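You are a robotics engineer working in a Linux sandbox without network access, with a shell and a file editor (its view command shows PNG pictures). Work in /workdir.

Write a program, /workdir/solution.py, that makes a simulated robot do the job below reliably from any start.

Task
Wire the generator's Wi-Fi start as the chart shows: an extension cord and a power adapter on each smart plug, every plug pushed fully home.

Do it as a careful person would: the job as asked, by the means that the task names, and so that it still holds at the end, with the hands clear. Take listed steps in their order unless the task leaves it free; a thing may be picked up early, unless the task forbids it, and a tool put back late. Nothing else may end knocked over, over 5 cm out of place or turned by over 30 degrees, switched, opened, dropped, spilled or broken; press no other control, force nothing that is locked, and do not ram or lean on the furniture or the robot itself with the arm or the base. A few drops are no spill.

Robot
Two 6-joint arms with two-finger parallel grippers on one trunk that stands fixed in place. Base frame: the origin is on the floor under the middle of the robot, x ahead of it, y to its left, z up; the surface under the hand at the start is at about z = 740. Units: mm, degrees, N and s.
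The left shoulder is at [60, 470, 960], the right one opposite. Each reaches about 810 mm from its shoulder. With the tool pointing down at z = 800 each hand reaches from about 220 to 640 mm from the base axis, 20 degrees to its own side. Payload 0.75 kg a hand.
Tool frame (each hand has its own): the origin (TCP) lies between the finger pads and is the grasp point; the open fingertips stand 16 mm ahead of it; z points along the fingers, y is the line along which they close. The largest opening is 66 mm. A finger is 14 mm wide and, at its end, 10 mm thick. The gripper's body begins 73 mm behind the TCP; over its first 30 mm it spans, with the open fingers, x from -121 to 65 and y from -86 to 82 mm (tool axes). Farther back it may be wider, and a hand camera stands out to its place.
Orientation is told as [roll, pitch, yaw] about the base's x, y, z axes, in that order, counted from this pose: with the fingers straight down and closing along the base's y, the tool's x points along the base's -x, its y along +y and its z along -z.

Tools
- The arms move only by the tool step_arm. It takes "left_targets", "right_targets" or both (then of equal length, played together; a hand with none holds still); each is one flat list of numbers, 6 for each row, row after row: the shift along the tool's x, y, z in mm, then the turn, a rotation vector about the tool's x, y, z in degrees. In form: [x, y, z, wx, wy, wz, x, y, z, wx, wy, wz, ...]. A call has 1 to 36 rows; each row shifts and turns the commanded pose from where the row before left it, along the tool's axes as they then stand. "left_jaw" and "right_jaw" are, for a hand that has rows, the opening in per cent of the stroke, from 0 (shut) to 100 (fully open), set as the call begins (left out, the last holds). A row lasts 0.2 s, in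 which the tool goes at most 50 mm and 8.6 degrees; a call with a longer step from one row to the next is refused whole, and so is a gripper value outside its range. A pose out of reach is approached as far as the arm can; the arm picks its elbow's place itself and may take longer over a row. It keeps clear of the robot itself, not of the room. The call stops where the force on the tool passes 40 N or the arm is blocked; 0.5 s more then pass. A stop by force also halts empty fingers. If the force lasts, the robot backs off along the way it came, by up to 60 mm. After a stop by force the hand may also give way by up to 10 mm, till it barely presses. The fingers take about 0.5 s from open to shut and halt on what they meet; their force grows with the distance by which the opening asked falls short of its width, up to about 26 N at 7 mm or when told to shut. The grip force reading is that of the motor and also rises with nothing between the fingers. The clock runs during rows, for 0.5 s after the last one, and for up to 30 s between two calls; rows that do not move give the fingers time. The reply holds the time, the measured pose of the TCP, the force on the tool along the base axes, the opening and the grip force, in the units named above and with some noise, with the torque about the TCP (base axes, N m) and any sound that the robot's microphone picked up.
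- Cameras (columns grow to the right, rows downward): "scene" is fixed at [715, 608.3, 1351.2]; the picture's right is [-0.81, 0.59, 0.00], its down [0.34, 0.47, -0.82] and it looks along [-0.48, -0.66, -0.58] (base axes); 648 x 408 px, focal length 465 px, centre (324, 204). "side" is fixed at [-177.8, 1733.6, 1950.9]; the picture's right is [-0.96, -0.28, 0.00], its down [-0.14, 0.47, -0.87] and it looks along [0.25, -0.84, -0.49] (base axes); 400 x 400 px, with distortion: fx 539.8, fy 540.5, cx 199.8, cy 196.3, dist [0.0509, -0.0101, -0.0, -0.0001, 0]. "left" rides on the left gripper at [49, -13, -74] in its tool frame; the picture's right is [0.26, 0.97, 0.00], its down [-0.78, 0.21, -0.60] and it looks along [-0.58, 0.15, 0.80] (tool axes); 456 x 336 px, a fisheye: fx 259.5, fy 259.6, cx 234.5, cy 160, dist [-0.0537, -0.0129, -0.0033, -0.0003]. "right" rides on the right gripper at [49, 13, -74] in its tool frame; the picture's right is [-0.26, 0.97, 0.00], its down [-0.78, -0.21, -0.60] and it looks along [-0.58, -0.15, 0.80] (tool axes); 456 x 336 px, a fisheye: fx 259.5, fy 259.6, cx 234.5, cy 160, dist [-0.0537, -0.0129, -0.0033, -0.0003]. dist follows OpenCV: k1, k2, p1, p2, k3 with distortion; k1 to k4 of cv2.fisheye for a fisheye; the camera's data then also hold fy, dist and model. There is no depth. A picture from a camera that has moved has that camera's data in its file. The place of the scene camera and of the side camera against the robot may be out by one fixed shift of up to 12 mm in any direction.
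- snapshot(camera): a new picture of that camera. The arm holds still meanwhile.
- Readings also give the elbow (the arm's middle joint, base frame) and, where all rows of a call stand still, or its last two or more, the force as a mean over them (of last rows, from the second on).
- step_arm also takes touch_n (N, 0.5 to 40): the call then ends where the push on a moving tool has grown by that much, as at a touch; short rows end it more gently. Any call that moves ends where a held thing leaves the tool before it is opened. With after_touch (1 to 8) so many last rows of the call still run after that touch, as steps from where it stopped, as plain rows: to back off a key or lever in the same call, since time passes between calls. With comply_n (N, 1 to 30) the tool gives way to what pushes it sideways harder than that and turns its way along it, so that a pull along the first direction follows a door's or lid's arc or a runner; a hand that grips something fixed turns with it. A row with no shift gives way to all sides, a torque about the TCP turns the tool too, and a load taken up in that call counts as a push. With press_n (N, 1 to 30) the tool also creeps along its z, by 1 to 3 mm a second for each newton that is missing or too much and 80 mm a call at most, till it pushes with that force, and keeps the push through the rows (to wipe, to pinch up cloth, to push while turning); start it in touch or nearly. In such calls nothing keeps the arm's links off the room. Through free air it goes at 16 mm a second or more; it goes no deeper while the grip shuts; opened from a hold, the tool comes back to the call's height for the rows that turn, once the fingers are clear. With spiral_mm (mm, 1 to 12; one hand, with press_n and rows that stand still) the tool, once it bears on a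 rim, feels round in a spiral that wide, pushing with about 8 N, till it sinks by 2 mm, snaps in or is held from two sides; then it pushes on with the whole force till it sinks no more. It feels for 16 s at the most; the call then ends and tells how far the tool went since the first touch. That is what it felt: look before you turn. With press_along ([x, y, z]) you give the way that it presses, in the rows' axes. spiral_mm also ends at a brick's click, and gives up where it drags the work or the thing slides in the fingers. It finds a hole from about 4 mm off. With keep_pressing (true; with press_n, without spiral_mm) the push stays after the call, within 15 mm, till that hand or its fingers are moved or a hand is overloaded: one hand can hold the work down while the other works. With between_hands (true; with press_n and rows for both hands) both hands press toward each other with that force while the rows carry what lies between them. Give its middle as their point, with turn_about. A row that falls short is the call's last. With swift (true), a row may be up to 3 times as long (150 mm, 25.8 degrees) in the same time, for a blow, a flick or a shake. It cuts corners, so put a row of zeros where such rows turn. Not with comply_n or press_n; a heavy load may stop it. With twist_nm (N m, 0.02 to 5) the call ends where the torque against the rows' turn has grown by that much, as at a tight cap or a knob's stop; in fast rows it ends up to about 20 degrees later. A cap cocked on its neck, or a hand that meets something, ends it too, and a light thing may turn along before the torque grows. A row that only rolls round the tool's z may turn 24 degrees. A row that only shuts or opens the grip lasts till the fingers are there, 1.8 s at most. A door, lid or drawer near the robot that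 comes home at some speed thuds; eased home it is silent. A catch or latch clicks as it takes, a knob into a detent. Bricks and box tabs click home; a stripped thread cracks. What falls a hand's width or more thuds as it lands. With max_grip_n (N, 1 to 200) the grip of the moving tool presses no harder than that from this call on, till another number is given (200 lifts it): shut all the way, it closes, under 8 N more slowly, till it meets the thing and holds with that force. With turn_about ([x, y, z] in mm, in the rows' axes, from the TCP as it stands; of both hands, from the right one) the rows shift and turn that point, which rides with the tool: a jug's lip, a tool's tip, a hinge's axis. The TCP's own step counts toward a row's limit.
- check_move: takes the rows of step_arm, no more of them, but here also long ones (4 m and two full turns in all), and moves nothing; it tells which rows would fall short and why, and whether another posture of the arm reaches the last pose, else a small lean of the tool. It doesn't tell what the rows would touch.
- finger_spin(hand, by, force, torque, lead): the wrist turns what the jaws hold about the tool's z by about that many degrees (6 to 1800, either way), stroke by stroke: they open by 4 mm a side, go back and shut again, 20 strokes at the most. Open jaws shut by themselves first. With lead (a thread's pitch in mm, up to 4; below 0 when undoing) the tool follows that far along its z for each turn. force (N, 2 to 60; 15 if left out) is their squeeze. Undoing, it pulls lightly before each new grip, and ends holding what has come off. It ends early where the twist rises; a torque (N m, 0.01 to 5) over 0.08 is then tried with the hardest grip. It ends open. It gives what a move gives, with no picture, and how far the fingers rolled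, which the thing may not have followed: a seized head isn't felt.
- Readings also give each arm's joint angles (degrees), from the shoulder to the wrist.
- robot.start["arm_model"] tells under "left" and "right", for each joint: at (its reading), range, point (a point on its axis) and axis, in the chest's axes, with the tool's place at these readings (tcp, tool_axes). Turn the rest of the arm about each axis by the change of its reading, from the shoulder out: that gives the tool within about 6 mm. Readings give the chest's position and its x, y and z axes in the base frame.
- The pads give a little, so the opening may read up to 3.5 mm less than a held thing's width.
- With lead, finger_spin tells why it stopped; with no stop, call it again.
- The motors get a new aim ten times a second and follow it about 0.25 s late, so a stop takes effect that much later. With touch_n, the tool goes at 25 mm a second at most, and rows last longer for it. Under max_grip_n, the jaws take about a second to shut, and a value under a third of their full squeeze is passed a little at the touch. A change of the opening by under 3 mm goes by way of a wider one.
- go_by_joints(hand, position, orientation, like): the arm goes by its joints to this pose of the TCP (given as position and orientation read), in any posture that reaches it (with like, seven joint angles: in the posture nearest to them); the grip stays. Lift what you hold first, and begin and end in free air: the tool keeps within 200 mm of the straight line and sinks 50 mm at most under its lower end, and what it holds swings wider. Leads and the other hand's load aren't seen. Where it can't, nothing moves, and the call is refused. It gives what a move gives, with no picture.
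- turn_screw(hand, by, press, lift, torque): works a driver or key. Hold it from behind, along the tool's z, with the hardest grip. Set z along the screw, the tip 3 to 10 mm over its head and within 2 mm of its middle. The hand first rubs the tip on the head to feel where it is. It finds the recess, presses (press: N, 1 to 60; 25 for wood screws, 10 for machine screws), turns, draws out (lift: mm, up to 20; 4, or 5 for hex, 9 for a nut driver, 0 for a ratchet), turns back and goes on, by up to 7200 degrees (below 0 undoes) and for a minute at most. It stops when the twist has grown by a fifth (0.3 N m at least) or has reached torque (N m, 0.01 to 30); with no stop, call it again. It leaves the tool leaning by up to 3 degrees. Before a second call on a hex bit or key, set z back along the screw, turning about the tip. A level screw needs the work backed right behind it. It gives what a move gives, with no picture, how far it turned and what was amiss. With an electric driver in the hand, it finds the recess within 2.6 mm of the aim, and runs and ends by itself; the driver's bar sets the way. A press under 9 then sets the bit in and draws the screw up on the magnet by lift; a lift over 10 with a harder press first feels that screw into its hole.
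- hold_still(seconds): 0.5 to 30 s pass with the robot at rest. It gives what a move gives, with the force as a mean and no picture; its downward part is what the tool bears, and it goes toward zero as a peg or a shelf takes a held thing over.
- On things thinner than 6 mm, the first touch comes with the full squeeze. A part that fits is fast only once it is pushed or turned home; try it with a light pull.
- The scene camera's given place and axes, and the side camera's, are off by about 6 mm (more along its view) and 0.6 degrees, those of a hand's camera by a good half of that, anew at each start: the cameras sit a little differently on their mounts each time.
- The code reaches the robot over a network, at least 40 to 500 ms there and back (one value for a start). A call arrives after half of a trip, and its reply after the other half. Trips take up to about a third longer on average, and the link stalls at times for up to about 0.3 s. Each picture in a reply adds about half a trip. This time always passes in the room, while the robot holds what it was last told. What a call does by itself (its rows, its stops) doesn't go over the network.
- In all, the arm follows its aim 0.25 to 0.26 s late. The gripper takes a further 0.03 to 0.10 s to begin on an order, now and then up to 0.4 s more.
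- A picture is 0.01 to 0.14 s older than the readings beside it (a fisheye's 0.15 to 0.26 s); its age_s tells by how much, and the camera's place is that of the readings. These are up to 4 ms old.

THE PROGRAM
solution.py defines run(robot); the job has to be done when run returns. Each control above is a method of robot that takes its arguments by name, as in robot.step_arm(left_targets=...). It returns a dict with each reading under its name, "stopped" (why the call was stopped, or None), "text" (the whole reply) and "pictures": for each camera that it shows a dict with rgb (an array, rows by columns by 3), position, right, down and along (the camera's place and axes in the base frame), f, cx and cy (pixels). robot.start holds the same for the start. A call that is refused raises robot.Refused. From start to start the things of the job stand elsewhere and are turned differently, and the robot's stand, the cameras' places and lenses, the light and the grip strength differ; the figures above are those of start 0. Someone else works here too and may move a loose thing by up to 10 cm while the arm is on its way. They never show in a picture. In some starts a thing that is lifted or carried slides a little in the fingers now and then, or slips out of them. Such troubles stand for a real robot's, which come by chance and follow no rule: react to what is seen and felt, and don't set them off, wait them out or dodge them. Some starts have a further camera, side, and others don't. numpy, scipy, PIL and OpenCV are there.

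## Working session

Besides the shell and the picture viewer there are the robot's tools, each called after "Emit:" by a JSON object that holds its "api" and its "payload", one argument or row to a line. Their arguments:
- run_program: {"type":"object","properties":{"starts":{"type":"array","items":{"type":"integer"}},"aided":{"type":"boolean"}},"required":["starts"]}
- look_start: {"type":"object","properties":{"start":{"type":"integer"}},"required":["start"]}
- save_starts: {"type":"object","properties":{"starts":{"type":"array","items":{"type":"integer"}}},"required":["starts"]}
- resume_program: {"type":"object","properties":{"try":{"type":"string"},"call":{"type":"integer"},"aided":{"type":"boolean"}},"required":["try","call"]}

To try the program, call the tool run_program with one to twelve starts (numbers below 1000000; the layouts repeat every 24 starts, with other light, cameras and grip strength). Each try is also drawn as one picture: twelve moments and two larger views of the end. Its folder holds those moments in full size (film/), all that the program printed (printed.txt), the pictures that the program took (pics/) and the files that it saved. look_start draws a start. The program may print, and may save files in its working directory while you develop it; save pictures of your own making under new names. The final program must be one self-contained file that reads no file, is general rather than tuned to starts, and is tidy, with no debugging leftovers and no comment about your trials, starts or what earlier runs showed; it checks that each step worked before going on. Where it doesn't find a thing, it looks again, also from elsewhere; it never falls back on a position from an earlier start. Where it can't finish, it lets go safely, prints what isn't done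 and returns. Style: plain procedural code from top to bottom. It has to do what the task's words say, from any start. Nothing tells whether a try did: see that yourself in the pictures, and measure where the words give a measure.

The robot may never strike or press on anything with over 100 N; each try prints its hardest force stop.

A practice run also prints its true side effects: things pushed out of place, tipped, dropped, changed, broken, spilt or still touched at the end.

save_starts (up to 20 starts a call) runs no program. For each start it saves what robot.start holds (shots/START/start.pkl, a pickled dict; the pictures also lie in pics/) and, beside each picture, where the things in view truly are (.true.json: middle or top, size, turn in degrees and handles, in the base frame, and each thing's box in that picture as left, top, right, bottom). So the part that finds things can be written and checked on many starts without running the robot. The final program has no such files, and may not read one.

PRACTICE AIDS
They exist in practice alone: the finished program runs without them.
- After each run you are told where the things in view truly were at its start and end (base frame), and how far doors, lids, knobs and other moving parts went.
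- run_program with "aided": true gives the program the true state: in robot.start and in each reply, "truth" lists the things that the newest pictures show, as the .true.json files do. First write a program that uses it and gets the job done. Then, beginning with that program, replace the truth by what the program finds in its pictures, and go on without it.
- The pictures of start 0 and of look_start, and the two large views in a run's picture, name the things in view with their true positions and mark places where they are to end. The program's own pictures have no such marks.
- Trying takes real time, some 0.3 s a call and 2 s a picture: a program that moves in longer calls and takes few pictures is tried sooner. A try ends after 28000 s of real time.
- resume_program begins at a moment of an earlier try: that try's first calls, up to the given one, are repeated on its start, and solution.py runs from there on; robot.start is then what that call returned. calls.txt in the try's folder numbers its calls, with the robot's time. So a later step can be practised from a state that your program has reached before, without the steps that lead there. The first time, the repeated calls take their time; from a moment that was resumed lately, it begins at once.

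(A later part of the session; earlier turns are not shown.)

```bash
cd /workdir && cat src/j_run.py src/e_arms.py
```

```text
# ---------------------------------------------------------------- the job

def free_hand(hand):
    """Draws a hand back, lays down what it still holds and takes it clear."""
    if ARMS[hand]['holds'] in set(PLACES) - set(SEATS) and opening_now(hand) > 6:
        go_straight(hand, pose(-25 * held_pose(hand)[:3, 0]) @ tool_now(hand))
        lay_down(hand)
    elif ARMS[hand]['holds'] or tool_now(hand)[2, 3] < BENCH + 80:
        let_go(hand)
    park(hand)


def recover():
    attempt_to(relax, SIDE)
    for hand in ('right', 'left'):
        if not any(attempt_to(free_hand, hand) for _ in range(3)):
            attempt_to(let_go, hand)


def check_plugs():
    """Goes over the loose plugs in the boxes; over all of them if one was heard to come out."""
    doubtful = [name for name in RELEASES if name in SEATS and (name in LOOSE or 'pop' in HEARD)]
    HEARD.discard('pop')
    for name in doubtful:
        if not attempt_to(check_plug, name):
            recover()


def run(robot):
    if not survey(begin(robot)):
        print('Nothing is wired: not all parts were found.')
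        return
    jobs = {f'{label} barrel': (plug_into_box, f'{label} barrel', 'relay', label) for label in ('START', 'STOP')}
    chains = [('START', 'green', 'green smart plug'), ('STOP', 'orange', 'red smart plug')]
    for label, colour, smart in chains:
        jobs[f'{label} adapter'] = (join, smart, 180, f'{label} adapter', pose((-37.1, 0, 0)))
        jobs[f'{colour} socket'] = (join, f'{colour} socket', 0, smart, pose(rotation=(0, 0, 180)))
    for label, colour, _ in chains[::-1]:
        jobs[f'{colour} plug'] = (plug_into_box, f'{colour} plug', 'outlet', label)
    for in_order in (True, True, False, False):
        for number, (name, (job, *arguments)) in enumerate(jobs.items()):
            if in_order and name in CORD_PLUGS and not set(list(jobs)[:number]) <= set(SEATS):
                break
            for setbacks in (SNAGS, FUMBLES, TRIED, LAID):
                setbacks.clear()
            for _ in range(3):
                if name not in SEATS and not attempt_to(job, *arguments):
                    recover()
        check_plugs()
    recover()
    missing = [name for name in jobs if name not in SEATS or (LOOSE & {name, SEATS[name][0]})]
    print('Not plugged in: ' + ', '.join(missing) + '.' if missing else 'Everything is plugged in.')


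# ---------------------------------------------------------------- the arms
# Joint angles and tool poses are the true ones: the readings plus the bias that the cameras reveal.

SIDE = {'left': 1., 'right': -1.}
OTHER = {'left': 'right', 'right': 'left'}
LINKS = [(2, (0, 0, 0)), (1, (60, 0, 300)), (1, (0, 0, 0)), (0, (300, 0, 0)), (1, (0, 0, 0)), (0, (200, 0, 0))]
WRIST_TO_TOOL = np.array([[0., 0, 1], [0, 1, 0], [-1, 0, 0]])
LOWEST = np.array([-170, -100, -85, -170, 8, -170.])
HIGHEST = np.array([170, 68, 85, 170, 120, 170.])
STIFFNESS = np.array([150, 300, 300, 60, 130, 12.5])  # N m a radian
FRICTION = np.array([.16, 1., .35, .1, .17, .1])  # degrees by which a joint trails its aim
SAG = np.array([.05, -.7, .2, 0, -.1, 0])
USUAL_LEAD = np.array([SAG - FRICTION, SAG + FRICTION])  # of the aim over the joint, turning either way
LEAD_SPREAD = np.array([.5, .8, .8, 1.5, .8, 1.2])
STROKE = 66.2
ROBOT = {}
ARMS = {}
HEARD = set()


class Trouble(Exception):
    """A step went wrong and has to be tried again."""


def attempt_to(action, *arguments):
    try:
        action(*arguments)
    except Trouble as trouble:
        print(f'Trouble: {trouble}.')
        return False
    return True


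def frames(hand, joints):
    """The frame of each joint and, last, of the tool."""
    result = [pose((60, 470 * SIDE[hand], 960))]
    for (axis, link), angle in zip(LINKS, joints):
        R = turn(np.eye(3)[axis] * angle)
        result.append(result[-1] @ pose(R @ link, R))
    return result[:-1] + [result[-1] @ pose(rotation=WRIST_TO_TOOL)]


def forward(hand, joints):
    return frames(hand, joints)[-1]


def solve(hand, T):
    """Joint angles for a tool pose. One out of reach gets a stretched elbow, beyond its range."""
    wrist = T[:3, 3] - 200 * T[:3, 2] - (60, 470 * SIDE[hand], 960)
    upper, bend, span = np.hypot(60, 300), np.arctan2(60, 300), length(wrist)
    shoulder = np.arccos(min((upper ** 2 + span ** 2 - 300 ** 2) / (2 * upper * span), 1))
    elbow = np.arccos(max((upper ** 2 + 300 ** 2 - span ** 2) / (2 * upper * 300), -1))
    rise = np.arctan2(wrist[2], length(wrist[:2]))
    q = np.degrees([np.arctan2(wrist[1], wrist[0]), np.pi / 2 - rise - shoulder - bend, np.pi / 2 - elbow + bend])
    R = (turn((0, 0, q[0])) @ turn((0, q[1] + q[2], 0))).T @ T[:3, :3] @ WRIST_TO_TOOL.T
    return np.r_[q, np.degrees([np.arctan2(R[1, 0], -R[2, 0]), np.arccos(np.clip(R[0, 0], -1, 1)),
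                                np.arctan2(R[0, 1], R[0, 2])])]


def solve_near(hand, T, joints):
    """The same for a pose close to a posture. Rather than swing right round, the wrist stays at its limit."""
    q = solve(hand, T)
    q[[3, 5]] = np.clip(joints + wrap(q - joints), -174, 174)[[3, 5]]
    return q


def slack(joints):
    """Degrees left to the nearest limit. A nearly stretched elbow counts as one."""
    return min((joints - LOWEST).min(), (HIGHEST - joints).min(), (joints[2] + 72) / 2.5)


def twist(hand, T):
    """How far the wrist is wound up at a tool pose, in degrees."""
    return solve(hand, T)[[3, 5]].sum() * SIDE[hand]


def jacobian(hand, joints, point):
    """Shift (mm a radian) and turn of a point that rides with the tool, for each joint, in base axes."""
    chain = frames(hand, joints)
    axes = np.array([T[:3, axis] for T, (axis, _) in zip(chain, LINKS)])
    return np.c_[np.cross(axes, point - np.array([T[:3, 3] for T in chain[:-1]])), axes].T


def leaning(position, direction, tilt):
    """A tool pose with the fingers leaning toward a direction. A positive tilt puts the camera on top."""
    return pose(position, turn((0, 0, direction + 180)) @ turn((0, tilt, 0)) @ np.diag([-1., 1, -1]))


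def raised(T, height):
    return pose((0, 0, height)) @ T


def read_joints(hand):
    reply = ROBOT['reply']
    R = Rotation.from_euler('xyz', reply[hand + '_orientation'], degrees=True).as_matrix()
    return solve(hand, pose(reply[hand + '_position'], R @ np.diag([-1., 1, -1])))


def joints_now(hand):
    return read_joints(hand) + ARMS[hand]['bias']


def tool_now(hand):
    return forward(hand, joints_now(hand))


def opening_now(hand):
    return ROBOT['reply'][hand + '_opening']


def force_now(hand):
    return np.array(ROBOT['reply'][hand + '_force'])


def aim_for(hand, joints, way=0):
    """The aim that leaves the joints at these angles when each comes from the given way (-1 to 1)."""
    low, high = ARMS[hand]['lead']
    return joints - ARMS[hand]['bias'] + (low + high) / 2 + (high - low) / 2 * way


def divide(hand, waypoints, pace):
    """Joint angles along the waypoints in steps of at most pace mm, and a turn to match."""
    path = []
    for a, b in zip(waypoints, waypoints[1:]):
        poses = [forward(hand, a + (b - a) * t) for t in np.linspace(0, 1, 9)]
        steps = np.array([offset(inverse(p) @ q) for p, q in zip(poses, poses[1:])]) * 8
        count = int(max(np.linalg.norm(steps[:, :3], axis=1).max() / pace, abs(b - a).max() / 12,
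                        np.linalg.norm(steps[:, 3:], axis=1).max() / min(7, pace / 2))) + 1
        path += [a + (b - a) * (k + 1) / count for k in range(count)]
    return path


def listen(reply):
    """A plug snaps as it goes home, and pops as it is pulled out."""
    HEARD.update(sound for sound in ('snap', 'pop') if sound in str(reply.get('heard')))
    return reply


def drive(aims, pace=35, rest=2, **options):
    """Takes one or both arms through lists of aims."""
    paths = {hand: divide(hand, [ARMS[hand]['aim']] + list(aims[hand]), pace) for hand in aims}
    count = max(map(len, paths.values())) + rest
    for first in range(0, count, 36):
        parts = {hand: (path + path[-1:] * count)[first:min(first + 36, count)] for hand, path in paths.items()}
        for hand, part in parts.items():
            poses = [forward(hand, q) for q in [ARMS[hand]['aim']] + part]
            options[hand + '_targets'] = [float(v) for a, b in zip(poses, poses[1:]) for v in offset(inverse(a) @ b)]
        try:
            reply = ROBOT['reply'] = listen(ROBOT['robot'].step_arm(**options))
        except ROBOT['robot'].Refused as refusal:
            raise Trouble(f'a move was refused ({refusal})')
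        failure = reply['stopped'] or 'out of reach' in reply['text'] and 'the arm fell short'
        for hand, part in parts.items():
            ARMS[hand]['aim'] = read_joints(hand) if failure else part[-1]
        if failure:
            raise Trouble(failure)


def jaw(hand, opening):
    return {hand + '_jaw': float(np.clip(100 * opening / STROKE, 0, 100))}


def grip(hand, opening):
    drive({hand: [ARMS[hand]['aim']]}, rest=4, **jaw(hand, opening))


def learn_lead(hand, way, gain):
    """Notes how far the joints that have just turned the given way trail their aims.
    What friction cannot explain is put down to the aim itself, which is known only by adding up the steps."""
    arm = ARMS[hand]
    miss = np.clip(arm['aim'] - aim_for(hand, joints_now(hand), way), -1, 1)
    lead = arm['lead'] + gain * miss * np.where([way < 0, way > 0], 1, .5)
    arm['lead'] = np.clip(lead, USUAL_LEAD - LEAD_SPREAD, USUAL_LEAD + LEAD_SPREAD)
    arm['aim'] = arm['aim'] - np.where(way < 0, *(lead - arm['lead']))


def follow(hand, waypoints, pace=35, **options):
    """Goes through lists of joint angles in free air."""
    changes = np.diff([joints_now(hand)] + list(waypoints), axis=0)
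    drive({hand: [aim_for(hand, q, np.clip(change / .05, -1, 1)) for q, change in zip(waypoints, changes)]},
          pace, **options)


def line(hand, start, end):
    """Joint angles along a straight line between two tool poses."""
    change = offset(inverse(start) @ end)
    count = int(length(change[:3]) / 20 + length(change[3:]) / 10) + 1
    path = [solve(hand, start)]
    for k in range(count):
        path.append(solve_near(hand, start @ step(change * (k + 1) / count), path[-1]))
    return path[1:]


def go_straight(hand, T, pace=15, **options):
    follow(hand, line(hand, tool_now(hand), T), pace, **options)


def run_up(hand, T, direction, attempt):
    """Comes to a pose with every joint turning the way it will go on along a direction, so friction is repeatable."""
    q = solve_near(hand, T, joints_now(hand))
    rate = solve_near(hand, pose(direction) @ T, q) - q
    way = np.where(rate < 0, -1., 1.)
    back = way * np.maximum(8 * abs(rate), (.3, 1.2, .6, .8, .5, .8))
    approach = [aim_for(hand, q - back * share, way) for share in (1, .75, .5, .33, .2, .08, 0)]
    drive({hand: [aim_for(hand, q - back, -way)] * 2 + approach}, pace=12)
    learn_lead(hand, way, max(.9 / (1 + .6 * attempt), .3))


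def onward(hand, T):
    """The aims that continue a run-up to a pose."""
    return [ARMS[hand]['aim'] + q - joints_now(hand) for q in line(hand, tool_now(hand), T)]


def give(hand, point, force):
    """How far the joints' aims must lead to push with a force (N) at a point."""
    return np.degrees(jacobian(hand, joints_now(hand), point)[:3].T @ force / 1000 / STIFFNESS)


def relax(hands):
    """Lets the arms stay where they are without pushing."""
    drive({hand: [aim_for(hand, joints_now(hand))] for hand in hands}, pace=4)
```

```bash
cd /workdir && cat src/a_geom.py src/b_shapes.py src/c_vision.py
```

```text
from collections import namedtuple
from contextlib import suppress
from functools import cache
from itertools import permutations, product

import cv2
import numpy as np
from scipy.optimize import least_squares
from scipy.spatial import ConvexHull, KDTree
from scipy.spatial.transform import Rotation


# ---------------------------------------------------------------- poses

def turn(vector):
    """Rotation matrix of a rotation vector in degrees."""
    return cv2.Rodrigues(np.radians(np.array(vector, float)))[0]


def angles(R):
    """Rotation vector in degrees of a rotation matrix."""
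    return Rotation.from_matrix(R[:3, :3]).as_rotvec(degrees=True)


def pose(position=(0, 0, 0), rotation=(0, 0, 0)):
    """4 x 4 pose from a position and a rotation matrix or vector."""
    T = np.eye(4)
    T[:3, :3] = rotation if np.ndim(rotation) == 2 else turn(rotation)
    T[:3, 3] = position
    return T


def inverse(T):
    return pose(-T[:3, :3].T @ T[:3, 3], T[:3, :3].T)


def carry(T, points):
    return np.asarray(points, float) @ T[:3, :3].T + T[:3, 3]


def step(six):
    """The pose of a small shift and turn, and below its reverse."""
    return pose(six[:3], six[3:])


def offset(T):
    return np.r_[T[:3, 3], angles(T)]


def length(v):
    return float(np.linalg.norm(v))


def wrap(degrees):
    return (degrees + 180) % 360 - 180


def heading(T):
    return np.degrees(np.arctan2(T[1, 0], T[0, 0]))



# ---------------------------------------------------------------- the things, in mm
# A shape is a set of convex solids and flat marks, with spots that show (1) or lack (-1) a material when it lies flat.
# A connector's x axis points the way it is pushed in (a socket's: the way it faces) from the middle of its
# mating face. A box's z axis points out of its sockets.

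def corners(wide, high, radius):
    """Outline of a rectangle with rounded corners, from its half sizes."""
    arc = np.radians(np.linspace(0, 90, 5))
    return np.array([(sx * (wide - radius) + radius * np.cos(a), sy * (high - radius) + radius * np.sin(a))
                     for k, (sx, sy) in enumerate([(1, 1), (-1, 1), (-1, -1), (1, -1)]) for a in arc + k * np.pi / 2])


def loft(*sections):
    """A solid through cross sections (x, half width, half height, corner radius)."""
    return np.array([(x, y, z) for x, *size in sections for y, z in corners(*size)])


def block(low, high, radius):
    """A box with rounded edges."""
    middle, half = np.add(low, high) / 2, np.subtract(high, low) / 2
    return middle + loft(*[(way * (half[0] - radius + radius * np.sin(a)), half[1] - cut, half[2] - cut, radius - cut)
                           for way in (-1, 1) for a in np.radians([0, 30, 60, 85])
                           for cut in [radius * (1 - np.cos(a))]])


def rod(*sections):
    return loft(*[(x, radius, radius, radius - .01) for x, radius in sections])


def patch(x0, x1, y0, y1, z):
    return np.array([(x0, y0, z), (x1, y0, z), (x1, y1, z), (x0, y1, z)], float)


def plate(y, *size):
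    return np.c_[corners(*size) + (0, y), np.zeros(20)]


def spots(material, sign, xs, ys, z):
    return [((x, y, z), material, sign) for x in xs for y in ys]


def slots(x, way):
    return [(np.array([(x, y - 1.3, -3.9), (x, y + 1.3, -3.9), (x, y + 1.3, 3.9), (x, y - 1.3, 3.9)])[::way], 'hole')
            for y in (-6.35, 6.35)]


BLADES = [(patch(0, 15.2, y - .8, y + .8, 3.15), 'white') for y in (-6.35, 6.35)]
SOCKET_GAP = 31.1


def cord_end(mix, prongs):
    body = loft((0, 12.2, 9.65, 4.3), (-1.1, 13.3, 10.75, 5.4), (-19.7, 13.25, 10.15, 4.8), (-31.1, 9.7, 8.1, 5.45))
    tail = loft((-31.1, 9.85, 8.7, 5.45), (-51.4, 6, 6, 5.99))
    return {'solids': [(body, mix), (tail, mix), (rod((-50, 4), (-60, 5)), None)] + (BLADES if prongs else []),
            'marks': [] if prongs else slots(0, 1), 'rest': 10.5,
            'spots': spots(mix, 1, (-4, -11, -18, -25), (-7, 0, 7), 3) + spots(mix, 1, (-32, -39, -46), (0,), 3)
            + spots(mix, -1, (-4, -18), (-20, 20), 3) + spots(mix, -1, (-44, -56), (-14, 14), 3)
            + spots(mix, -1, (8,), (-9, 0, 9), 3)}


def smart_plug(mix):
    body = np.vstack([block((-37.1, -25.8, -15.5), (0, 19.8, 15.85), 2.85),
                      block((-37.1, -23.8, -13.9), (0, 35.95, 9.8), 2.85)])
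    return {'solids': [(body, 'white')] + BLADES,
            'marks': [(patch(-34, -3.25, -19.45, 10.2, 15.95), mix)] + slots(-37.1, -1), 'rest': 15.5,
            'spots': spots(mix, 1, (-30, -25, -12, -7), (-15, -5, 6), 15)
            + spots('white', 1, (-30, -18, -7), (15, 22, 29), 15) + spots('bench', 1, (-52, 14), (-18, 22), 0)
            + spots('bench', 1, (-18,), (-38, 48), 0)}


def adapter():
    return {'solids': [(block((-35.9, -27.7, -15), (0, 27.7, 15), 2.4), 'black'),
                       (rod((-35.9, 3.5), (-47, 2.5)), None)] + BLADES, 'marks': [], 'rest': 15.,
            'spots': spots('black', 1, (-32, -18, -4), (-24, -10, 10, 24), 3) + spots('black', 1, (-42, -47), (0,), 3)
            + spots('black', -1, (-47, 11), (-20, 20), 3) + spots('black', -1, (-28, -8), (-39, 39), 3)
            + spots('black', -1, (8, 13), (0,), 3)}


def barrel():
    body = loft((0, 5.5, 5.5, 2), (-.85, 6.3, 6.3, 2.8), (-25, 6.3, 6.3, 2.8), (-25.85, 5.5, 5.5, 2))
    return {'solids': [(body, 'black'), (rod((-25.85, 3.7), (-37, 2)), 'black'),
                       (rod((0, 1.4), (7.3, 1.4), (8.5, .4)), 'white'), (rod((-36, 1.6), (-43, 2)), None)],
            'marks': [], 'rest': 6.4,
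            'spots': spots('black', 1, (-3, -9, -16, -22), (-3, 3), 2) + spots('black', 1, (-29, -34), (0,), 2)
            + spots('black', -1, (-4, -14, -24), (-12, 12), 2) + spots('black', -1, (-36,), (-9, 9), 2)
            + spots('black', -1, (6, 11), (0,), 2)}


def labels(x):
    """START lies toward a box's -y, STOP toward its +y."""
    return [(patch(x, x + 16.85, y - 21.95, y + 21.95, .1), mix)
            for y, mix in ((-SOCKET_GAP, 'green'), (SOCKET_GAP, 'red'))]


def label_spots(x):
    return (spots('green', 1, (x + 2.5, x + 14.5), (-49, -37, -25, -13), 0)
            + spots('red', 1, (x + 2.5, x + 14.5), (13, 25, 37, 49), 0) + spots('bench', -1, (-15, 20), (-54, 0, 54), 0))


def outlet():
    marks = labels(-40.45)
    for y in (-SOCKET_GAP, SOCKET_GAP):
        marks += [(patch(-3.9, 3.9, y + side - 1.35, y + side + 1.35, 0), 'hole') for side in (-6.35, 6.35)]
        marks += [(plate(y, 16.05, 18.55, 11.65), 'bright')]
    return {'solids': [(block((-44.75, -61.85, -38.2), (28.8, 61.85, .1), 1.1), 'white')], 'marks': marks,
            'rest': 38.2, 'spots': label_spots(-40.45)}


def relay():
    holes = [(plate(y, 3.07, 3.07, 3.06), 'hole') for y in (-SOCKET_GAP, SOCKET_GAP)]
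    return {'solids': [(block((-47.5, -62.25, -37.45), (26.95, 62.25, 0), 4.85), 'white')],
            'marks': labels(-39.45) + holes, 'rest': 37.45, 'spots': label_spots(-39.45)}


def chart():
    """The easel, from the middle of its lower front edge."""
    across = range(-195, 196, 30)
    return {'solids': [(np.array([(x, y, z) for x, z in ((0, 0), (153, 265), (193, 0)) for y in (-210., 210)]), None)],
            'marks': [], 'rest': 0.,
            'spots': spots('card', 1, (4,), across, 7) + spots('card', -1, (-7,), across, 0)
            + [spot for z in (7, 40, 80) for spot in spots('card', 1, (.58 * z,), (-203, -190, 190, 203), z)
               + spots('card', -1, (.58 * z,), (-230, -217, 217, 230), z)]}


def fingers(opening):
    """The two fingers in the tool's axes. Only their tips are matched; the rest just hides things."""
    tip = [(-1.87, .1, 17.02), (8.17, .1, 17.02), (7.62, 2.09, 18.13)]
    waist = [(16, 18.3, -22), (-6.5, 11.35, -22), (-15.7, 3.85, -22), (11.85, 4.9, -22)]
    base = [(-26.3, 6.75, -52), (14, 7.75, -45), (19.7, 26, -40), (-10, 20, -52)]
    root = [(x, y, z) for x, z in ((24, -40), (31, -52), (25, -75), (-20, -75), (-22, -52)) for y in (7, 32)]
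    return {'solids': [(np.add(points, (0, opening / 2, 0)) * (1, side, 1), mix) for side in (1, -1)
                       for points, mix in ((tip + waist, 'black'), (waist + base, None), (root, None))], 'marks': []}


SHAPES = {'green socket': cord_end('moss', False), 'green plug': cord_end('moss', True),
          'orange socket': cord_end('orange', False), 'orange plug': cord_end('orange', True),
          'green smart plug': smart_plug('green'), 'red smart plug': smart_plug('red'),
          'adapter': adapter(), 'barrel': barrel(), 'outlet': outlet(), 'relay': relay(), 'chart': chart()}
# ---------------------------------------------------------------- pictures

# Mixes of red, green and blue that are higher inside a material than around it.
MIXES = {'orange': (.6, 0, -.6), 'red': (.8, -.8, 0), 'green': (-.6, 1.2, -.6), 'moss': (-.3, .9, -1.1),
         'black': (-.15, -.15, -.5), 'white': (1.2, 0, -.6), 'bright': (.5, .5, 0), 'hole': (-.4, -.4, 0)}
BENCH_COLOUR = np.array([.8, 1., 1.21])


def develop(picture):
    """A picture with its colours scaled to those of the bench, and its lens."""
    rgb = np.asarray(picture['rgb'], np.float32)
    r, g, b = cv2.split(rgb + 6)
    bench = (b > 1.25 * r) & (g > 1.08 * r) & (b > 1.03 * g) & (g > 50)
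    level = np.median(rgb[bench], axis=0) if bench.mean() > .02 else BENCH_COLOUR * 130
    gain = BENCH_COLOUR / level
    if level[2] > 235:
        gain[:] = gain[1]
    return {'rgb': rgb * gain.astype(np.float32), 'maps': {},
            'f': np.array([picture['f'], picture['fy']]), 'centre': np.array([picture['cx'], picture['cy']]),
            'dist': np.array(picture['dist'], float), 'blank': cv2.dilate(blank_corners(rgb), np.ones((9, 9)))}


def blank_corners(rgb):
    """Where the picture ends: its rim and the corners outside the lens's circle."""
    rows, cols = np.indices(rgb.shape[:2])
    blank = np.hypot(rows - rgb.shape[0] / 2, cols - rgb.shape[1] / 2) > 246
    blank[[0, -1]] = blank[:, [0, -1]] = True
    return blank.astype(np.uint8)


def mix_map(view, mix, blur=.6):
    if (mix, blur) not in view['maps']:
        view['maps'][mix, blur] = cv2.GaussianBlur(view['rgb'] @ np.float32(MIXES[mix]), (0, 0), blur)
    return view['maps'][mix, blur]


def sample(image, pixels):
    flat = np.float32(pixels).reshape(-1, 2)
    count = len(flat)
    flat = np.resize(flat, (count // 256 + 1, 256, 2))
    values = cv2.remap(image, flat, None, cv2.INTER_LINEAR, borderMode=cv2.BORDER_REPLICATE)
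    return values.reshape(-1, *image.shape[2:])[:count].reshape(*pixels.shape[:-1], *image.shape[2:])


def project(view, points):
    """Pixels of points given in the camera's axes."""
    across = np.hypot(points[..., 0], points[..., 1]) + 1e-9
    angle = np.minimum(np.arctan2(across, points[..., 2]), 1.45)
    bent = angle * np.polyval(np.r_[view['dist'][::-1], 1], angle ** 2)
    return points[..., :2] * (bent / across)[..., None] * view['f'] + view['centre']


def rays(view, pixels):
    flat = (np.asarray(pixels, float) - view['centre']) / view['f']
    bent = np.hypot(flat[..., 0], flat[..., 1]) + 1e-9
    angle = bent
    for _ in range(8):
        angle = np.minimum(bent / np.polyval(np.r_[view['dist'][::-1], 1], angle ** 2), 1.45)
    return np.concatenate([flat * (np.sin(angle) / bent)[..., None], np.cos(angle)[..., None]], -1)


def in_picture(view, pixels):
    return sample(view['blank'], pixels) == 0


# ---------------------------------------------------------------- fitting shapes to pictures

def rim(points):
    """Indices of the corners on the outline of a convex solid, and the planes through the lens that bound it."""
    flat = points[:, :2] / np.maximum(points[:, 2:], .1 * np.hypot(points[:, :1], points[:, 1:2]) + 1e-3)
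    corners = cv2.convexHull(np.float32(flat), returnPoints=False)[:, 0]
    lines = np.c_[flat[corners], np.ones(len(corners))]
    planes = np.cross(lines, np.roll(lines, -1, 0))
    return corners, planes / (np.linalg.norm(planes, axis=1, keepdims=True) + 1e-12)


def covers(shape, T):
    """What a shape at T in the camera's axes hides."""
    solids = [carry(T, solid) for solid, _ in shape['solids']]
    return [rim(points)[1] for points in solids if points[:, 2].max() > 5]


def hidden(points, covering, margin):
    """Which points lie in the picture within the given outlines, widened by a margin in radians."""
    directions = points / np.linalg.norm(points, axis=-1, keepdims=True)
    result = np.zeros(points.shape[:-1], bool)
    for planes in covering:
        result |= (directions @ planes.T).min(-1) > -margin
    return result


def outline(view, shape, T, covering=(), spacing=3.):
    """Points on the visible edges of a shape at T: in its own axes, in pixels, with the outward normal."""
    solids = [(solid, mix, *rim(carry(T, solid))) for solid, mix in shape['solids']]
    eye = inverse(T)[:3, 3]
    loops = [(solid[corners], mix, [s[3] for s in solids if s[0] is not solid])
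             for solid, mix, corners, _ in solids if mix]
    for mark, mix in shape['marks']:
        facing = np.cross(mark, np.roll(mark, -1, 0)).sum(0)
        sight = eye - mark.mean(0)
        if facing @ sight > .25 * length(facing) * length(sight):
            loops.append((mark[::-1], mix, [s[3] for s in solids[1:]]))
    found = []
    for number, (loop, mix, others) in enumerate(loops):
        sides = np.roll(loop, -1, 0) - loop
        pixels = project(view, carry(T, loop))
        run = np.r_[0, np.cumsum(np.linalg.norm(np.roll(pixels, -1, 0) - pixels, axis=1) + 1e-6)]
        count = int(np.clip(run[-1] / spacing, 6, 300))
        place = np.interp((np.arange(count) + .5) * run[-1] / count, run, np.arange(len(run)))
        side = place.astype(int)
        points = loop[side] + sides[side] * (place - side)[:, None]
        seen = carry(T, points)
        pixels = project(view, seen)
        along = project(view, carry(T, points + sides[side] * 1e-3)) - pixels
        normals = along[:, ::-1] * [1, -1] / (np.linalg.norm(along, axis=1, keepdims=True) + 1e-12)
        own = ~hidden(seen, others, .004)
        shown = in_picture(view, pixels) & ~hidden(seen, covering, .012) & (seen[:, 2] > 10)
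        found.append((points[own], pixels[own], normals[own], np.full(own.sum(), mix), shown[own],
                      np.full(own.sum(), number)))
    points, pixels, normals, mixes, shown, numbers = (np.concatenate(part) for part in zip(*found))
    return {'points': points[shown], 'pixels': pixels[shown], 'normals': normals[shown], 'mixes': mixes[shown],
            'loops': numbers[shown], 'share': shown.sum() / max(len(shown), 1)}


def find_edges(view, edge, reach):
    """For each outline point, how far outward the picture's edge lies, and how clear it is (0 to 1)."""
    shifts = np.arange(-2 * reach - 1.5, 2 * reach + 1.6, .5)
    lines = edge['pixels'][:, None] + edge['normals'][:, None] * shifts[:, None]
    profile = np.zeros(lines.shape[:2], np.float32)
    for mix in set(edge['mixes']):
        chosen = edge['mixes'] == mix
        profile[chosen] = sample(mix_map(view, mix), lines[chosen])
    drop = profile[:, :-3] - profile[:, 3:]
    shifts = (shifts[:-3] + shifts[3:]) / 2
    before, middle, after = drop[:, :-2], drop[:, 1:-1], drop[:, 2:]
    merit = np.where((middle >= before) & (middle > after), np.clip(middle, 0, .3), 0)
    best = np.argmax(merit * np.exp(-.5 * (shifts[1:-1] / reach) ** 2), axis=1)
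    row = np.arange(len(best))
    a, b, c = before[row, best], middle[row, best], after[row, best]
    fine = np.clip(.25 * (c - a) / np.maximum(2 * b - a - c, 1e-6), -.25, .25)
    return shifts[1:-1][best] + fine, np.clip((merit[row, best] - .02) / .1, 0, 1)


def edge_equations(view, shape, T, covering, reach):
    """Normal equations for a step of the shape in its own axes, and how well its outline matches."""
    edge = outline(view, shape, T, covering)
    if len(edge['points']) < 8:
        return np.zeros((6, 6)), np.zeros(6), 0., 0.
    miss, clear = find_edges(view, edge, reach)
    seen = carry(T, edge['points'])
    slope = np.stack([np.sum((project(view, seen + .01 * T[:3, i]) - edge['pixels']) * edge['normals'], 1)
                      for i in range(3)], 1) / .01
    J = np.c_[slope, np.radians(np.cross(edge['points'], slope))]
    weight = clear / (1 + (miss / (.6 * reach)) ** 2) ** 2 / (.7 + .35 * reach) ** 2
    match = np.mean(clear * np.exp(-.5 * miss ** 2))
    return (J.T * weight) @ J, (J.T * weight) @ miss, match, edge['share']


def fit(view, shape, T, spread, covering=(), prior=None, reaches=(5, 4, 3, 2, 1.5, 1, 1)):
    """Refines a shape's pose in the camera's axes. The prior pose holds within the spread (mm, degrees)."""
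    prior = T if prior is None else prior
    stiffness = np.diag(1 / np.square(np.array(spread, float)))
    for reach in reaches:
        H, g, match, share = edge_equations(view, shape, T, covering, reach)
        T = T @ step(np.linalg.solve(H + stiffness, g + stiffness @ offset(inverse(T) @ prior)))
    return {'T': T, 'match': match, 'share': share, 'H': H}


def search(view, shape, poses, radius, covering=(), keep=4):
    """The best matches among the given poses, each shifted across the picture by up to radius pixels."""
    stride = 2 if radius < 40 else 3
    grid = np.arange(-(radius // stride), radius // stride + 1, dtype=int) * stride
    shifts = np.stack(np.meshgrid(grid, grid), -1).reshape(-1, 2)
    shifts = shifts[np.hypot(*shifts.T) <= radius]
    pad = int(radius) + 2
    width = view['blank'].shape[1] + 2 * pad
    slopes, results = {}, []
    for T in poses:
        edge = outline(view, shape, T, covering, spacing=5.)
        if len(edge['points']) < 8:
            continue
        index = (np.round(edge['pixels']).astype(int) + pad) @ [1, width]
        total = 0
        for mix in set(edge['mixes']):
            if mix not in slopes:
                smooth = mix_map(view, mix, 1.5)
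                slopes[mix] = [np.pad(np.gradient(smooth, axis=axis) * (view['blank'] == 0), pad).ravel()
                               for axis in (1, 0)]
            chosen = edge['mixes'] == mix
            where = index[chosen, None] + shifts @ [1, width]
            dx, dy = slopes[mix][0][where], slopes[mix][1][where]
            nx, ny = np.float32(edge['normals'][chosen].T[..., None])
            drop = -(dx * nx + dy * ny) - .7 * np.abs(dx * ny - dy * nx)
            total = total + np.clip(drop / .05, 0, 1).sum(0)
        best = np.argmax(total)
        middle = carry(T, edge['points'].mean(0))
        moved = rays(view, project(view, middle) + shifts[best]) * length(middle)
        results.append((total[best] / (len(index) + 8), pose(moved - middle) @ T))
    return [T for _, T in sorted(results, key=lambda result: -result[0])[:keep]]


def adjoint(T):
    """Turns a small step taken before T into the same step taken after it."""
    R = T[:3, :3].T
    return np.block([[R, R @ np.radians(np.cross(T[:3, 3], np.eye(3)))], [np.zeros((3, 3)), R]])


def fit_pair(views, shapes, poses, priors, spreads):
    """Fits two shapes in one or two views. The poses are the second shape in the first one's axes, the first shape
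    in the first view and, with two views, the second shape in the second view."""
    stiffness = np.diag(1 / np.square(np.ravel(spreads).astype(float)))
    for reach in (8, 6, 4, 3, 2, 1.5, 1, 1):
        H = stiffness.copy()
        g = stiffness @ np.concatenate([offset(inverse(T) @ prior) for T, prior in zip(poses, priors)])
        matches = []
        for k, view in enumerate(views):
            across = inverse(poses[0]) if k else poses[0]
            own, other = np.zeros((2, 6, len(H)))
            own[:, 6 * k + 6:6 * k + 12] = np.eye(6)
            other[:, 6 * k + 6:6 * k + 12] = adjoint(across)
            other[:, :6] = -adjoint(across) if k else np.eye(6)
            sightings = [(shapes[k], poses[k + 1], own), (shapes[1 - k], poses[k + 1] @ across, other)]
            for (shape, T, J), beside in zip(sightings, sightings[::-1]):
                in_front = len(views) == 1 and shape is shapes[0]
                covering = view['covering'] + ([] if in_front else covers(*beside[:2]))
                h, pull, match, _ = edge_equations(view, shape, T, covering, reach)
                H += J.T @ h @ J
                g += J.T @ pull
                matches.append(match)
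        poses = [T @ step(change) for T, change in zip(poses, np.linalg.solve(H, g).reshape(-1, 6))]
    return poses, matches
```

```bash
cd /workdir && cat src/f_room.py src/g_look.py
```

```text
# ---------------------------------------------------------------- what is where, and keeping clear of it

PLACES = {}  # each thing's pose
SEATS = {}  # for what is plugged in: its host, and its pose in the host's axes
LOOSE = set()  # what is in its socket, but perhaps not home
RELEASES = {}  # for a plug in a box: the tool's pose and its grasp as it let go
CORDS = {}  # for each colour, the cells of the grid where its cord was last seen
EDGES = {}  # of the bench
SNAGS = []  # where a fingertip came down on something unseen
FUMBLES = []  # holds that failed to move a thing
TRIED = []  # ways in which things were rearranged
LAID = []  # things that were moved, and where to
CORD_GRID = np.dstack([GRID, np.full(GRID.shape[:2], BENCH + 3.5)])
PLATFORM = (-200, -600, BENCH), (185, 600, 840)
FIXTURES = {'outlet': 'left', 'relay': 'right'}  # the boxes, and the hand that serves each
TABS = (-22, -86, -40), (4, 86, -32)  # by which a box is screwed down
TRAIL = (-170, -3, -8), (-50, 3, -2)  # where a cord runs behind its end
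BEND = 280  # how far behind its ends a cord bends back
LEAD_REACH, CORD_REACH = 500, 380  # how far an adapter's lead and an extension cord reach without strain


def kind_of(name):
    return name if name in SHAPES else name.split()[-1]


def family(name):
    """'cord', 'smart plug', 'adapter', 'barrel' or the name of a fixture."""
    kind = kind_of(name)
    return 'smart plug' if 'smart' in kind else 'cord' if ' ' in kind else kind


def members(name):
    """A thing and what is plugged into it, each with its pose in the thing's axes."""
    return [(name, np.eye(4))] + [(other, T) for other, (host, T) in SEATS.items() if host == name]


def cord_ends(name):
    return [(other, T) for other, T in members(name) if family(other) == 'cord']


def note_place(name, T):
    for other, inside in members(name):
        PLACES[other] = T @ inside


def tethered(name, T):
    """Whether a thing can lie at T without straining a lead or cord that is plugged in at its other end."""
    ties = [(inside, other.replace(near, far), reach) for other, inside in members(name)
            for near, far, reach in (('adapter', 'barrel', LEAD_REACH), ('socket', 'plug', CORD_REACH)) if near in other]
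    return all(length(carry(T @ inside, (-47, 0, 0)) - PLACES[end][:3, 3]) < reach
               for inside, end, reach in ties if end in SEATS)


def overhang(name, T):
    """How far the bend of a thing's cord sticks out over the bench's edge when the thing lies at T."""
    bends = [carry(T @ inside, (-BEND, 0, 0)) for _, inside in cord_ends(name)]
    return max([0] + [max(EDGES['near'] - x, y - EDGES['left']) for x, y, _ in bends])


def shape_of(name):
    """A thing's shape with what is plugged into it."""
    shape = SHAPES[kind_of(name)]
    if len(members(name)) == 1:
        return shape
    solids = [(carry(T, solid), mix) for other, T in members(name)
              for solid, mix in SHAPES[kind_of(other)]['solids'] if len(solid) > 4 or other == name]
    hosts = members(name) if family(name) == 'smart plug' else members(name)[:1]
    return {**shape, 'solids': solids,
            'spots': [(tuple(carry(T, point).round(1)), material, sign) for other, T in hosts
                      for point, material, sign in SHAPES[kind_of(other)]['spots'] if sign > 0 and material != 'bench']}


def brick(low, high, count=(2, 2, 2)):
    return np.stack(np.meshgrid(*map(np.linspace, low, high, count)), -1).reshape(-1, 3)


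@cache
def bounds(kind):
    """The corners of a simple solid around a kind of thing."""
    solids = [solid for solid, mix in SHAPES[kind]['solids'] if mix]
    return brick(np.vstack(solids).min(0), np.vstack(solids).max(0)) if solids else SHAPES[kind]['solids'][0][0]


def walls(points):
    """Twelve planes that bound a solid with up to eight corners."""
    return np.resize(ConvexHull(points).equations, (12, 4))


HAND_BLOCKS = [(np.eye(4), (-26, -86, -104), (26, 86, -73), (4, 14, 3)),
               (np.eye(4), (-33, -33, -235), (33, 33, -104), (3, 3, 7)),
               (pose((-88, 0, -114), (0, 27, 0)), (-30, -31, -29), (30, 31, 29), (7, 7, 6)),
               (pose((54, 0, -79)), (-24, -25, -12), (14, 25, 12), (4, 5, 3))]


def finger_points(opening):
    return np.array([(x * (7 + (16 - z) / 3), side * (opening / 2 + y * (10 - min(z, 0) * .42)), z)
                     for z in range(16, -62, -6) for x in np.linspace(-1, 1, 7) for y in (0, .5, 1) for side in (-1, 1)
                     if y == 1 or abs(x) == 1])


@cache
def hand_points(opening):
    """Points all over the hand and between its fingertips, in the tool's axes."""
    between = brick((-5, -opening / 2, 4), (5, opening / 2, 10), (2, 7, 2))
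    return np.vstack([finger_points(opening), between] + [carry(T, brick(*block)) for T, *block in HAND_BLOCKS])


def load_points(name):
    """Points all over a thing and what is plugged into it, in its own axes."""
    return np.vstack([carry(T, brick(bounds(kind_of(other))[0], bounds(kind_of(other))[-1], (5, 4, 3)))
                      for other, T in members(name)])


def laden_points(hand):
    """Points all over a hand and what it holds, in the tool's axes."""
    arm = ARMS[hand]
    points = hand_points(round(opening_now(hand)))
    return np.vstack([points, carry(arm['grasp'], load_points(arm['holds']))]) if arm['holds'] else points


def cord_points(skipped):
    """Points on the cords as last seen, but not on the straight piece behind a skipped end."""
    result = list(SNAGS)
    for colour, cells in CORDS.items():
        points = CORD_GRID[cells]
        for end in {colour + ' plug', colour + ' socket'} & set(skipped):
            x, y, _ = carry(inverse(pose(PLACES[end][:3, 3], (0, 0, heading(PLACES[end])))), points).T
            points = points[(abs(y) > 7) | (x > 0) | (x < TRAIL[0][0])]
        result.extend(points)
    return np.reshape(result, (-1, 3))


def obstacles(without=(), hands=(), shrink=0):
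    """The things that lie about, except the named ones, and the given hands, as bounding planes; the cords as points.
    Loose things may be shrunk, to let the fingers nudge them aside."""
    skipped = [other for name in [*without, *(arm['holds'] for arm in ARMS.values())] if name
               for other, _ in members(name)]
    room = [walls(carry(T, bounds(kind_of(name)))) + (0, 0, 0, shrink * (' ' in name and name not in SEATS))
            for name, T in PLACES.items() if name not in skipped]
    room += [walls(brick(*PLATFORM))] + [walls(carry(PLACES[box], brick(*TABS))) for box in FIXTURES if box in PLACES]
    for hand in hands:
        fingers_and_load = laden_points(hand)[laden_points(hand)[:, 2] > -65]
        blocks = [carry(T, brick(low, high)) for T, low, high, _ in HAND_BLOCKS]
        room += [walls(carry(tool_now(hand), points))
                 for points in blocks + [brick(fingers_and_load.min(0), fingers_and_load.max(0))]]
    return np.array(room), KDTree(cord_points(skipped) - (0, 0, shrink / 2))


def outside(points, solids):
    """The least distance from the points to solids given by their planes; below zero inside one."""
    return (solids.reshape(-1, 4) @ np.c_[points, np.ones(len(points))].T).reshape(len(solids), 12, -1).max(1).min()


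def clearance(points, room):
    solids, cords = room
    to_cords = cords.query(points[points[:, 2] < BENCH + 35], distance_upper_bound=32)[0]
    return to_cords.min(initial=outside(points, solids))


def ease(hand, poses, points, room, floor=3):
    """How freely a hand takes all these poses: 1 with room to spare, below 0 not at all."""
    joints = [solve(hand, T) for T in poses]
    result = min(1, min(map(slack, joints)) / 12, 3 - np.ptp(joints, axis=0).max() / 20)
    floor = np.where(points[:, 2] < -65, max(floor, 2), floor)
    for T in poses:
        if result > 0:
            placed = carry(T, points)
            result = min(result, (clearance(placed, room) - 2) / 10, ((placed[:, 2] - floor).min() - BENCH) * 10)
    return result


def travel(hand, goal, pace=35, **options):
    """Goes to a tool pose up, over and down, as low as keeps clear of everything."""
    room, points, start = obstacles(hands=[OTHER[hand]]), laden_points(hand), tool_now(hand)
    routes = []
    for rise in (0, 30, 60, 100, 150):
        top = min(start[2, 3], goal[2, 3]) + rise
        first, last = (raised(T, max(0, top - T[2, 3])) for T in (start, goal))
        over = [solve(hand, first), solve(hand, last)]
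        path = divide(hand, over, 20)
        gaps = [min(clearance(placed, room), placed[:, 2].min() - BENCH)
                for placed in (carry(forward(hand, q), points) for q in path)]
        if rise == 0 or min(map(slack, over)) > -8:
            routes.append((min(min(gaps), 22) - rise / 25,
                           line(hand, start, first)[:int(top - start[2, 3] > 1) * 99] + over[1:]
                           + line(hand, last, goal)[:int(top - goal[2, 3] > 1) * 99]))
    follow(hand, max(routes, key=lambda route: route[0])[1], pace, **options)


# ---------------------------------------------------------------- looking

ALIKE = [('green smart plug',), ('red smart plug',), ('green socket', 'green plug'), ('orange socket', 'orange plug'),
         ('START adapter', 'STOP adapter'), ('START barrel', 'STOP barrel')]
CORD_PLUGS = ('green plug', 'orange plug')
MOUNTS = {'left': pose((48.55, -12.87, -73.9), (-31.147, -23.986, 72.427)),
          'right': pose((48.55, 12.87, -73.9), (-25.684, -33.359, 100.793))}
BIAS_SPREAD = np.array([.7, .7, .7, 2, 2, 2])


def find_mount(hand, view):
    """Notes where the camera truly sits on the hand, if this view shows the open fingertips better than any before."""
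    arm, shape, given = ARMS[hand], fingers(STROKE), inverse(MOUNTS[hand])
    for T in search(view, shape, [pose((0, 0, depth)) @ given for depth in (-10, -5, 0, 5, 10)], 28):
        found = fit(view, shape, T, (4, 4, 4, .3, .3, .3), prior=given)
        if found['match'] > arm['mount match']:
            arm['mount'], arm['mount match'] = inverse(found['T']), found['match']


def place_camera(view):
    arm = ARMS[view['hand']]
    view['tool'] = forward(view['hand'], view['joints'] + arm['bias'])
    view['camera'] = view['tool'] @ arm['mount']
    view['maps'] = {}


def look(hand, picture=None):
    """A view from a hand's camera, with what the two hands hide in it."""
    view = develop(picture or listen(ROBOT['robot'].snapshot(camera=hand))['pictures'][hand])
    view.update(hand=hand, joints=read_joints(hand))
    place_camera(view)
    other = inverse(view['camera']) @ tool_now(OTHER[hand])
    body = {'solids': [(carry(T, brick(low, high)), None) for T, low, high, _ in HAND_BLOCKS]}
    view['covering'] = (covers(fingers(opening_now(hand)), inverse(ARMS[hand]['mount']))
                        + covers(fingers(opening_now(OTHER[hand])), other) + covers(body, other))
    pixels = np.dstack(np.indices(view['blank'].shape)[::-1])
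    view['masked'] = view['blank'] | hidden(rays(view, pixels), view['covering'], .015)
    return view


def look_at(hand, point, direction, distance):
    """Takes a view of a point from as steeply above as the arm can, leaning about the given way."""
    room, points = obstacles(hands=[OTHER[hand]]), hand_points(STROKE)
    for swing, tilt in sorted(product((0, 25, -25, 50, -50, 90, -90), (25, 10, -5, -20)),
                              key=lambda choice: abs(choice[0]) / 40 - choice[1] / 15):
        T = leaning((0, 0, 0), direction + swing, tilt)
        T = pose(point - carry(T @ MOUNTS[hand], np.multiply((0, -.17, .985), distance))) @ T
        if ease(hand, [T, raised(T, -25)], points, room) > .7:
            travel(hand, T, **jaw(hand, STROKE))
            return look(hand)
    return None


def park(hand):
    T = leaning((330, 330 * SIDE[hand], 930), -90 * SIDE[hand], 35)
    if length(offset(inverse(T) @ tool_now(hand))) > 25:
        travel(hand, T, **jaw(hand, STROKE))


def sightings(views, name):
    """Everything that the views show of this thing's kind."""
    shape = shape_of(name)
    if family(name) == 'cord':
        shape = SHAPES[name.replace('plug', 'socket')]
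    expected = [PLACES[other] for names in ALIKE if name in names for other in names if other in PLACES]
    return [found for view in views for found in detect(view, shape, family(name) == 'cord', expected)
            if family(name) != 'cord' or not mated(found)]


def plausible(name, found, within):
    """Whether a sighting lies at about the right height, and not on the chart."""
    shape = SHAPES[kind_of(name)]
    centre = middle(shape, seen_pose(found))
    height = seen_pose(found)[2, 3] - BENCH - shape['rest']
    if name in FIXTURES:
        return abs(height) < within and centre[1] * SIDE[FIXTURES[name]] > 80
    on_chart = centre[0] > 650
    if 'chart' in PLACES:
        x, y, _ = carry(inverse(PLACES['chart']), centre)
        on_chart = x > 5 and abs(y) < 225
    return -within < height < within + 30 and not on_chart


def assign(names, seen, least):
    """Gives the best distinct sightings to the loose ones among things that look alike; returns those it placed."""
    shape = SHAPES[kind_of(names[0])]
    held = [arm['holds'] for arm in ARMS.values()]
    loose = [name for name in names if name not in SEATS and name not in held]
    taken = [middle(shape, PLACES[name]) for name in names if name not in loose]
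    chosen = []
    for found in sorted(seen, key=lambda found: -found['quality']):
        centre = middle(shape, seen_pose(found))
        if (found['quality'] > least and plausible(names[0], found, 10) and len(chosen) < len(loose)
                and all(length(centre - other) > 20 for other in taken)):
            taken.append(centre)
            chosen.append(found)

    def cost(name, found):
        way = min(length(seen_pose(found)[:3, 3] - PLACES[name][:3, 3]), 150) if name in PLACES else 0
        return way + (100 * prong_match(found) * (1 if 'socket' in name else -1) if family(name) == 'cord' else 0)

    order = min(permutations(loose, len(chosen)), key=lambda order: sum(map(cost, order, chosen)))
    pairs = [(name, found) for name, found in zip(order, chosen) if family(name) != 'cord' or cost(name, found) < 135]
    for name, found in pairs:
        note_place(name, grounded(shape, found))
    return [name for name, _ in pairs]


def calibrate_arms(marks):
    """Finds the joints' biases under which all sightings of each flat thing agree and lie level on the bench."""
    names = sorted({name for name, _ in marks})
    starts = {name: seen_pose(found) for name, found in sorted(marks, key=lambda mark: mark[1]['quality'])}
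    views = {id(found['view']): found['view'] for _, found in marks}
    noise = np.diag([1, 1, 2, .5, .5, .5])
    weights = [np.linalg.cholesky(np.linalg.inv(np.linalg.inv(found['H'] + 1e-4 * np.eye(6)) + noise)).T
               for _, found in marks]

    def misses(values):
        biases = dict(zip(SIDE, values[:12].reshape(2, 6)))
        cameras = {key: forward(view['hand'], view['joints'] + biases[view['hand']]) @ ARMS[view['hand']]['mount']
                   for key, view in views.items()}
        lying = {name: pose((x, y, BENCH + SHAPES[kind_of(name)]['rest']), (0, 0, yaw))
                 for name, (x, y, yaw) in zip(names, values[12:].reshape(-1, 3))}
        return np.concatenate([values[:12] / np.tile(BIAS_SPREAD, 2)] + [
            weight @ offset(inverse(cameras[id(found['view'])] @ found['T']) @ lying[name])
            for weight, (name, found) in zip(weights, marks)])

    values = np.concatenate([ARMS[hand]['bias'] for hand in SIDE]
                            + [(*starts[name][:2, 3], heading(starts[name])) for name in names])
    for loss in ('soft_l1', 'cauchy'):
        values = least_squares(misses, values, loss=loss, max_nfev=15).x
    for hand, bias in zip(SIDE, values[:12].reshape(2, 6)):
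        ARMS[hand]['bias'] = bias


def find_chart(views):
    yaws = np.arange(-40, 41, 2)
    scores = sum(tally(view, SHAPES['chart'], yaws) for view in views)
    k, i, j = np.unravel_index(np.argmax(scores), scores.shape)
    PLACES['chart'] = pose((*GRID[i, j], BENCH), (0, 0, yaws[k]))


def find_bench(views):
    votes = sum(plan_view(view, 'bench', 0) for view in views)
    EDGES.update(near=GRID[np.argmin(np.cumsum(votes.sum(1))), 0, 0], left=GRID[0, np.argmax(np.cumsum(votes.sum(0))), 1])


def note_cords(view):
    """Renews the map of each cord that lies still, wherever the view shows the bench from steeply above."""
    sight = CORD_GRID - view['camera'][:3, 3]
    steep = np.linalg.norm(sight, axis=-1) < -1.8 * sight[..., 2]
    held = [end for arm in ARMS.values() if arm['holds'] for end, _ in cord_ends(arm['holds'])]
    for colour, material in (('green', 'moss'), ('orange', 'orange')):
        if not any(colour in end for end in held):
            shown = plan_view(view, material, 3.5) * steep
            things = [cover for name, T in PLACES.items() if family(name) != 'cord' or colour in name
                      for cover in covers(SHAPES[kind_of(name)], inverse(view['camera']) @ T)]
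            cord = shown > 0
            cord[cord] = ~hidden(carry(inverse(view['camera']), CORD_GRID[cord]), things, .015)
            _, pieces, sizes, _ = cv2.connectedComponentsWithStats(np.uint8(cord))
            CORDS[colour] = np.where(shown, cord & (sizes[pieces, cv2.CC_STAT_AREA] > 10), CORDS.get(colour, False))


def interpret(views, seen):
    """Calibrates the arms on what the survey saw and places everything; tells whether all was found."""
    PLACES.clear()
    marks = [(name, found) for name in ('outlet', 'relay', 'green smart plug', 'red smart plug')
             for view in views for found in sorted(seen[name], key=lambda found: -found['quality'])
             if found['view'] is view and found['quality'] > .5 and plausible(name, found, 25)]
    for _ in range(2):
        calibrate_arms(list({(name, id(found['view'])): (name, found) for name, found in marks[::-1]}.values()))
        for view in views:
            place_camera(view)
        PLACES.clear()
        find_chart(views)
        marks = []
        for names in ALIKE + [(name,) for name in FIXTURES]:
            marks += [(name, found) for name in assign(names, seen[names[0]], .55) if family(name) != 'cord'
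                      for found in sorted(seen[names[0]], key=lambda found: -found['quality'])
                      if found['quality'] > .5 and length(offset(inverse(PLACES[name]) @ seen_pose(found))) < 20]
    return len(PLACES) == 13


def pair_leads():
    """Each adapter lies side by side with its own barrel plug; the nearer pair is taken for START."""
    adapters = sorted((PLACES['START adapter'], PLACES['STOP adapter']), key=lambda T: T[0, 3])
    barrels = min(permutations((PLACES['START barrel'], PLACES['STOP barrel'])), key=lambda order: sum(
        np.sqrt(length(offset(inverse(a) @ b) - (0, -64, -9, 0, 0, 0))) for a, b in zip(adapters, order)))
    for label, adapter_pose, barrel_pose in zip(('START', 'STOP'), adapters, barrels):
        PLACES[label + ' adapter'], PLACES[label + ' barrel'] = adapter_pose, barrel_pose


def survey(views):
    """Looks over the bench with both hands, again from other sides while anything is missing."""
    spots_to_see = {'left': [(380, 140, -90), (550, 200, 180), (480, 0, -100), (400, 60, 190)],
                    'right': [(360, -220, 90), (550, -290, 180), (520, -160, 100), (480, -20, 100)]}
    seen = {name: sightings(views, name) for name in [names[0] for names in ALIKE] + list(FIXTURES)}
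    for swing, distance in ((0, 270), (-35, 220), (30, 300)):
        for hand in SIDE:
            for x, y, direction in spots_to_see[hand]:
                view = look_at(hand, np.array((x, y, BENCH + 20)), direction + swing * SIDE[hand], distance)
                if view:
                    views.append(view)
                    find_mount(hand, view)
                    for name in seen:
                        seen[name] += sightings([view], name)
                    view['maps'].clear()
            park(hand)
        if interpret(views, seen):
            pair_leads()
            find_bench(views)
            for box in FIXTURES:
                PLACES[box] = pose((*PLACES[box][:2, 3], BENCH + SHAPES[box]['rest']), (0, 0, heading(PLACES[box])))
            for view in views:
                note_cords(view)
            return True
    return False


def glance(hand, name, point, swing=0, distance=200):
    """Looks at a point and notes all that lies there; tells whether the named thing was among it."""
    view = look_at(hand, point, (swing - 90) * SIDE[hand], distance)
    if not view:
        return False
    placed = [other for names in ALIKE if any(other not in SEATS for other in names)
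              for other in assign(names, sightings([view], names[0]), .58 if name in names else .66)]
    note_cords(view)
    return name in placed


def find(hand, name):
    """Looks for a thing where it was last seen, then round about."""
    last = middle(SHAPES[kind_of(name)], PLACES[name])
    near = [((0, 0), 0, 200), ((0, 0), -50, 270), ((-60, 70), 0, 250), ((-60, -70), 0, 250), ((70, 0), -90, 250)]
    trips = [(hand, last + (*shift, 0), swing, distance) for shift, swing, distance in near]
    trips += [(looker, np.array((x, y * SIDE[looker], BENCH)), 0, 280) for looker in (hand, OTHER[hand])
              if not ARMS[looker]['holds'] for x in (320, 450, 580) for y in (0, 170, 340)]
    for looker, point, swing, distance in trips:
        if looker != hand:
            park(hand)
        seen = glance(looker, name, point, swing, distance)
        if looker != hand:
            park(looker)
        if seen:
            return
    raise Trouble(f'the {name} is nowhere to be seen')


def begin(robot):
    ROBOT.update(robot=robot, reply=robot.start)
    for record in (PLACES, SEATS, LOOSE, RELEASES, CORDS, HEARD):
        record.clear()
    for hand in SIDE:
        ARMS[hand] = {'aim': read_joints(hand), 'bias': np.zeros(6), 'holds': None, 'grasp': None, 'lead': USUAL_LEAD,
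                      'mount': MOUNTS[hand], 'mount match': 0}
        find_mount(hand, develop(robot.start['pictures'][hand]))
    return [look(hand, robot.start['pictures'][hand]) for hand in SIDE]
```

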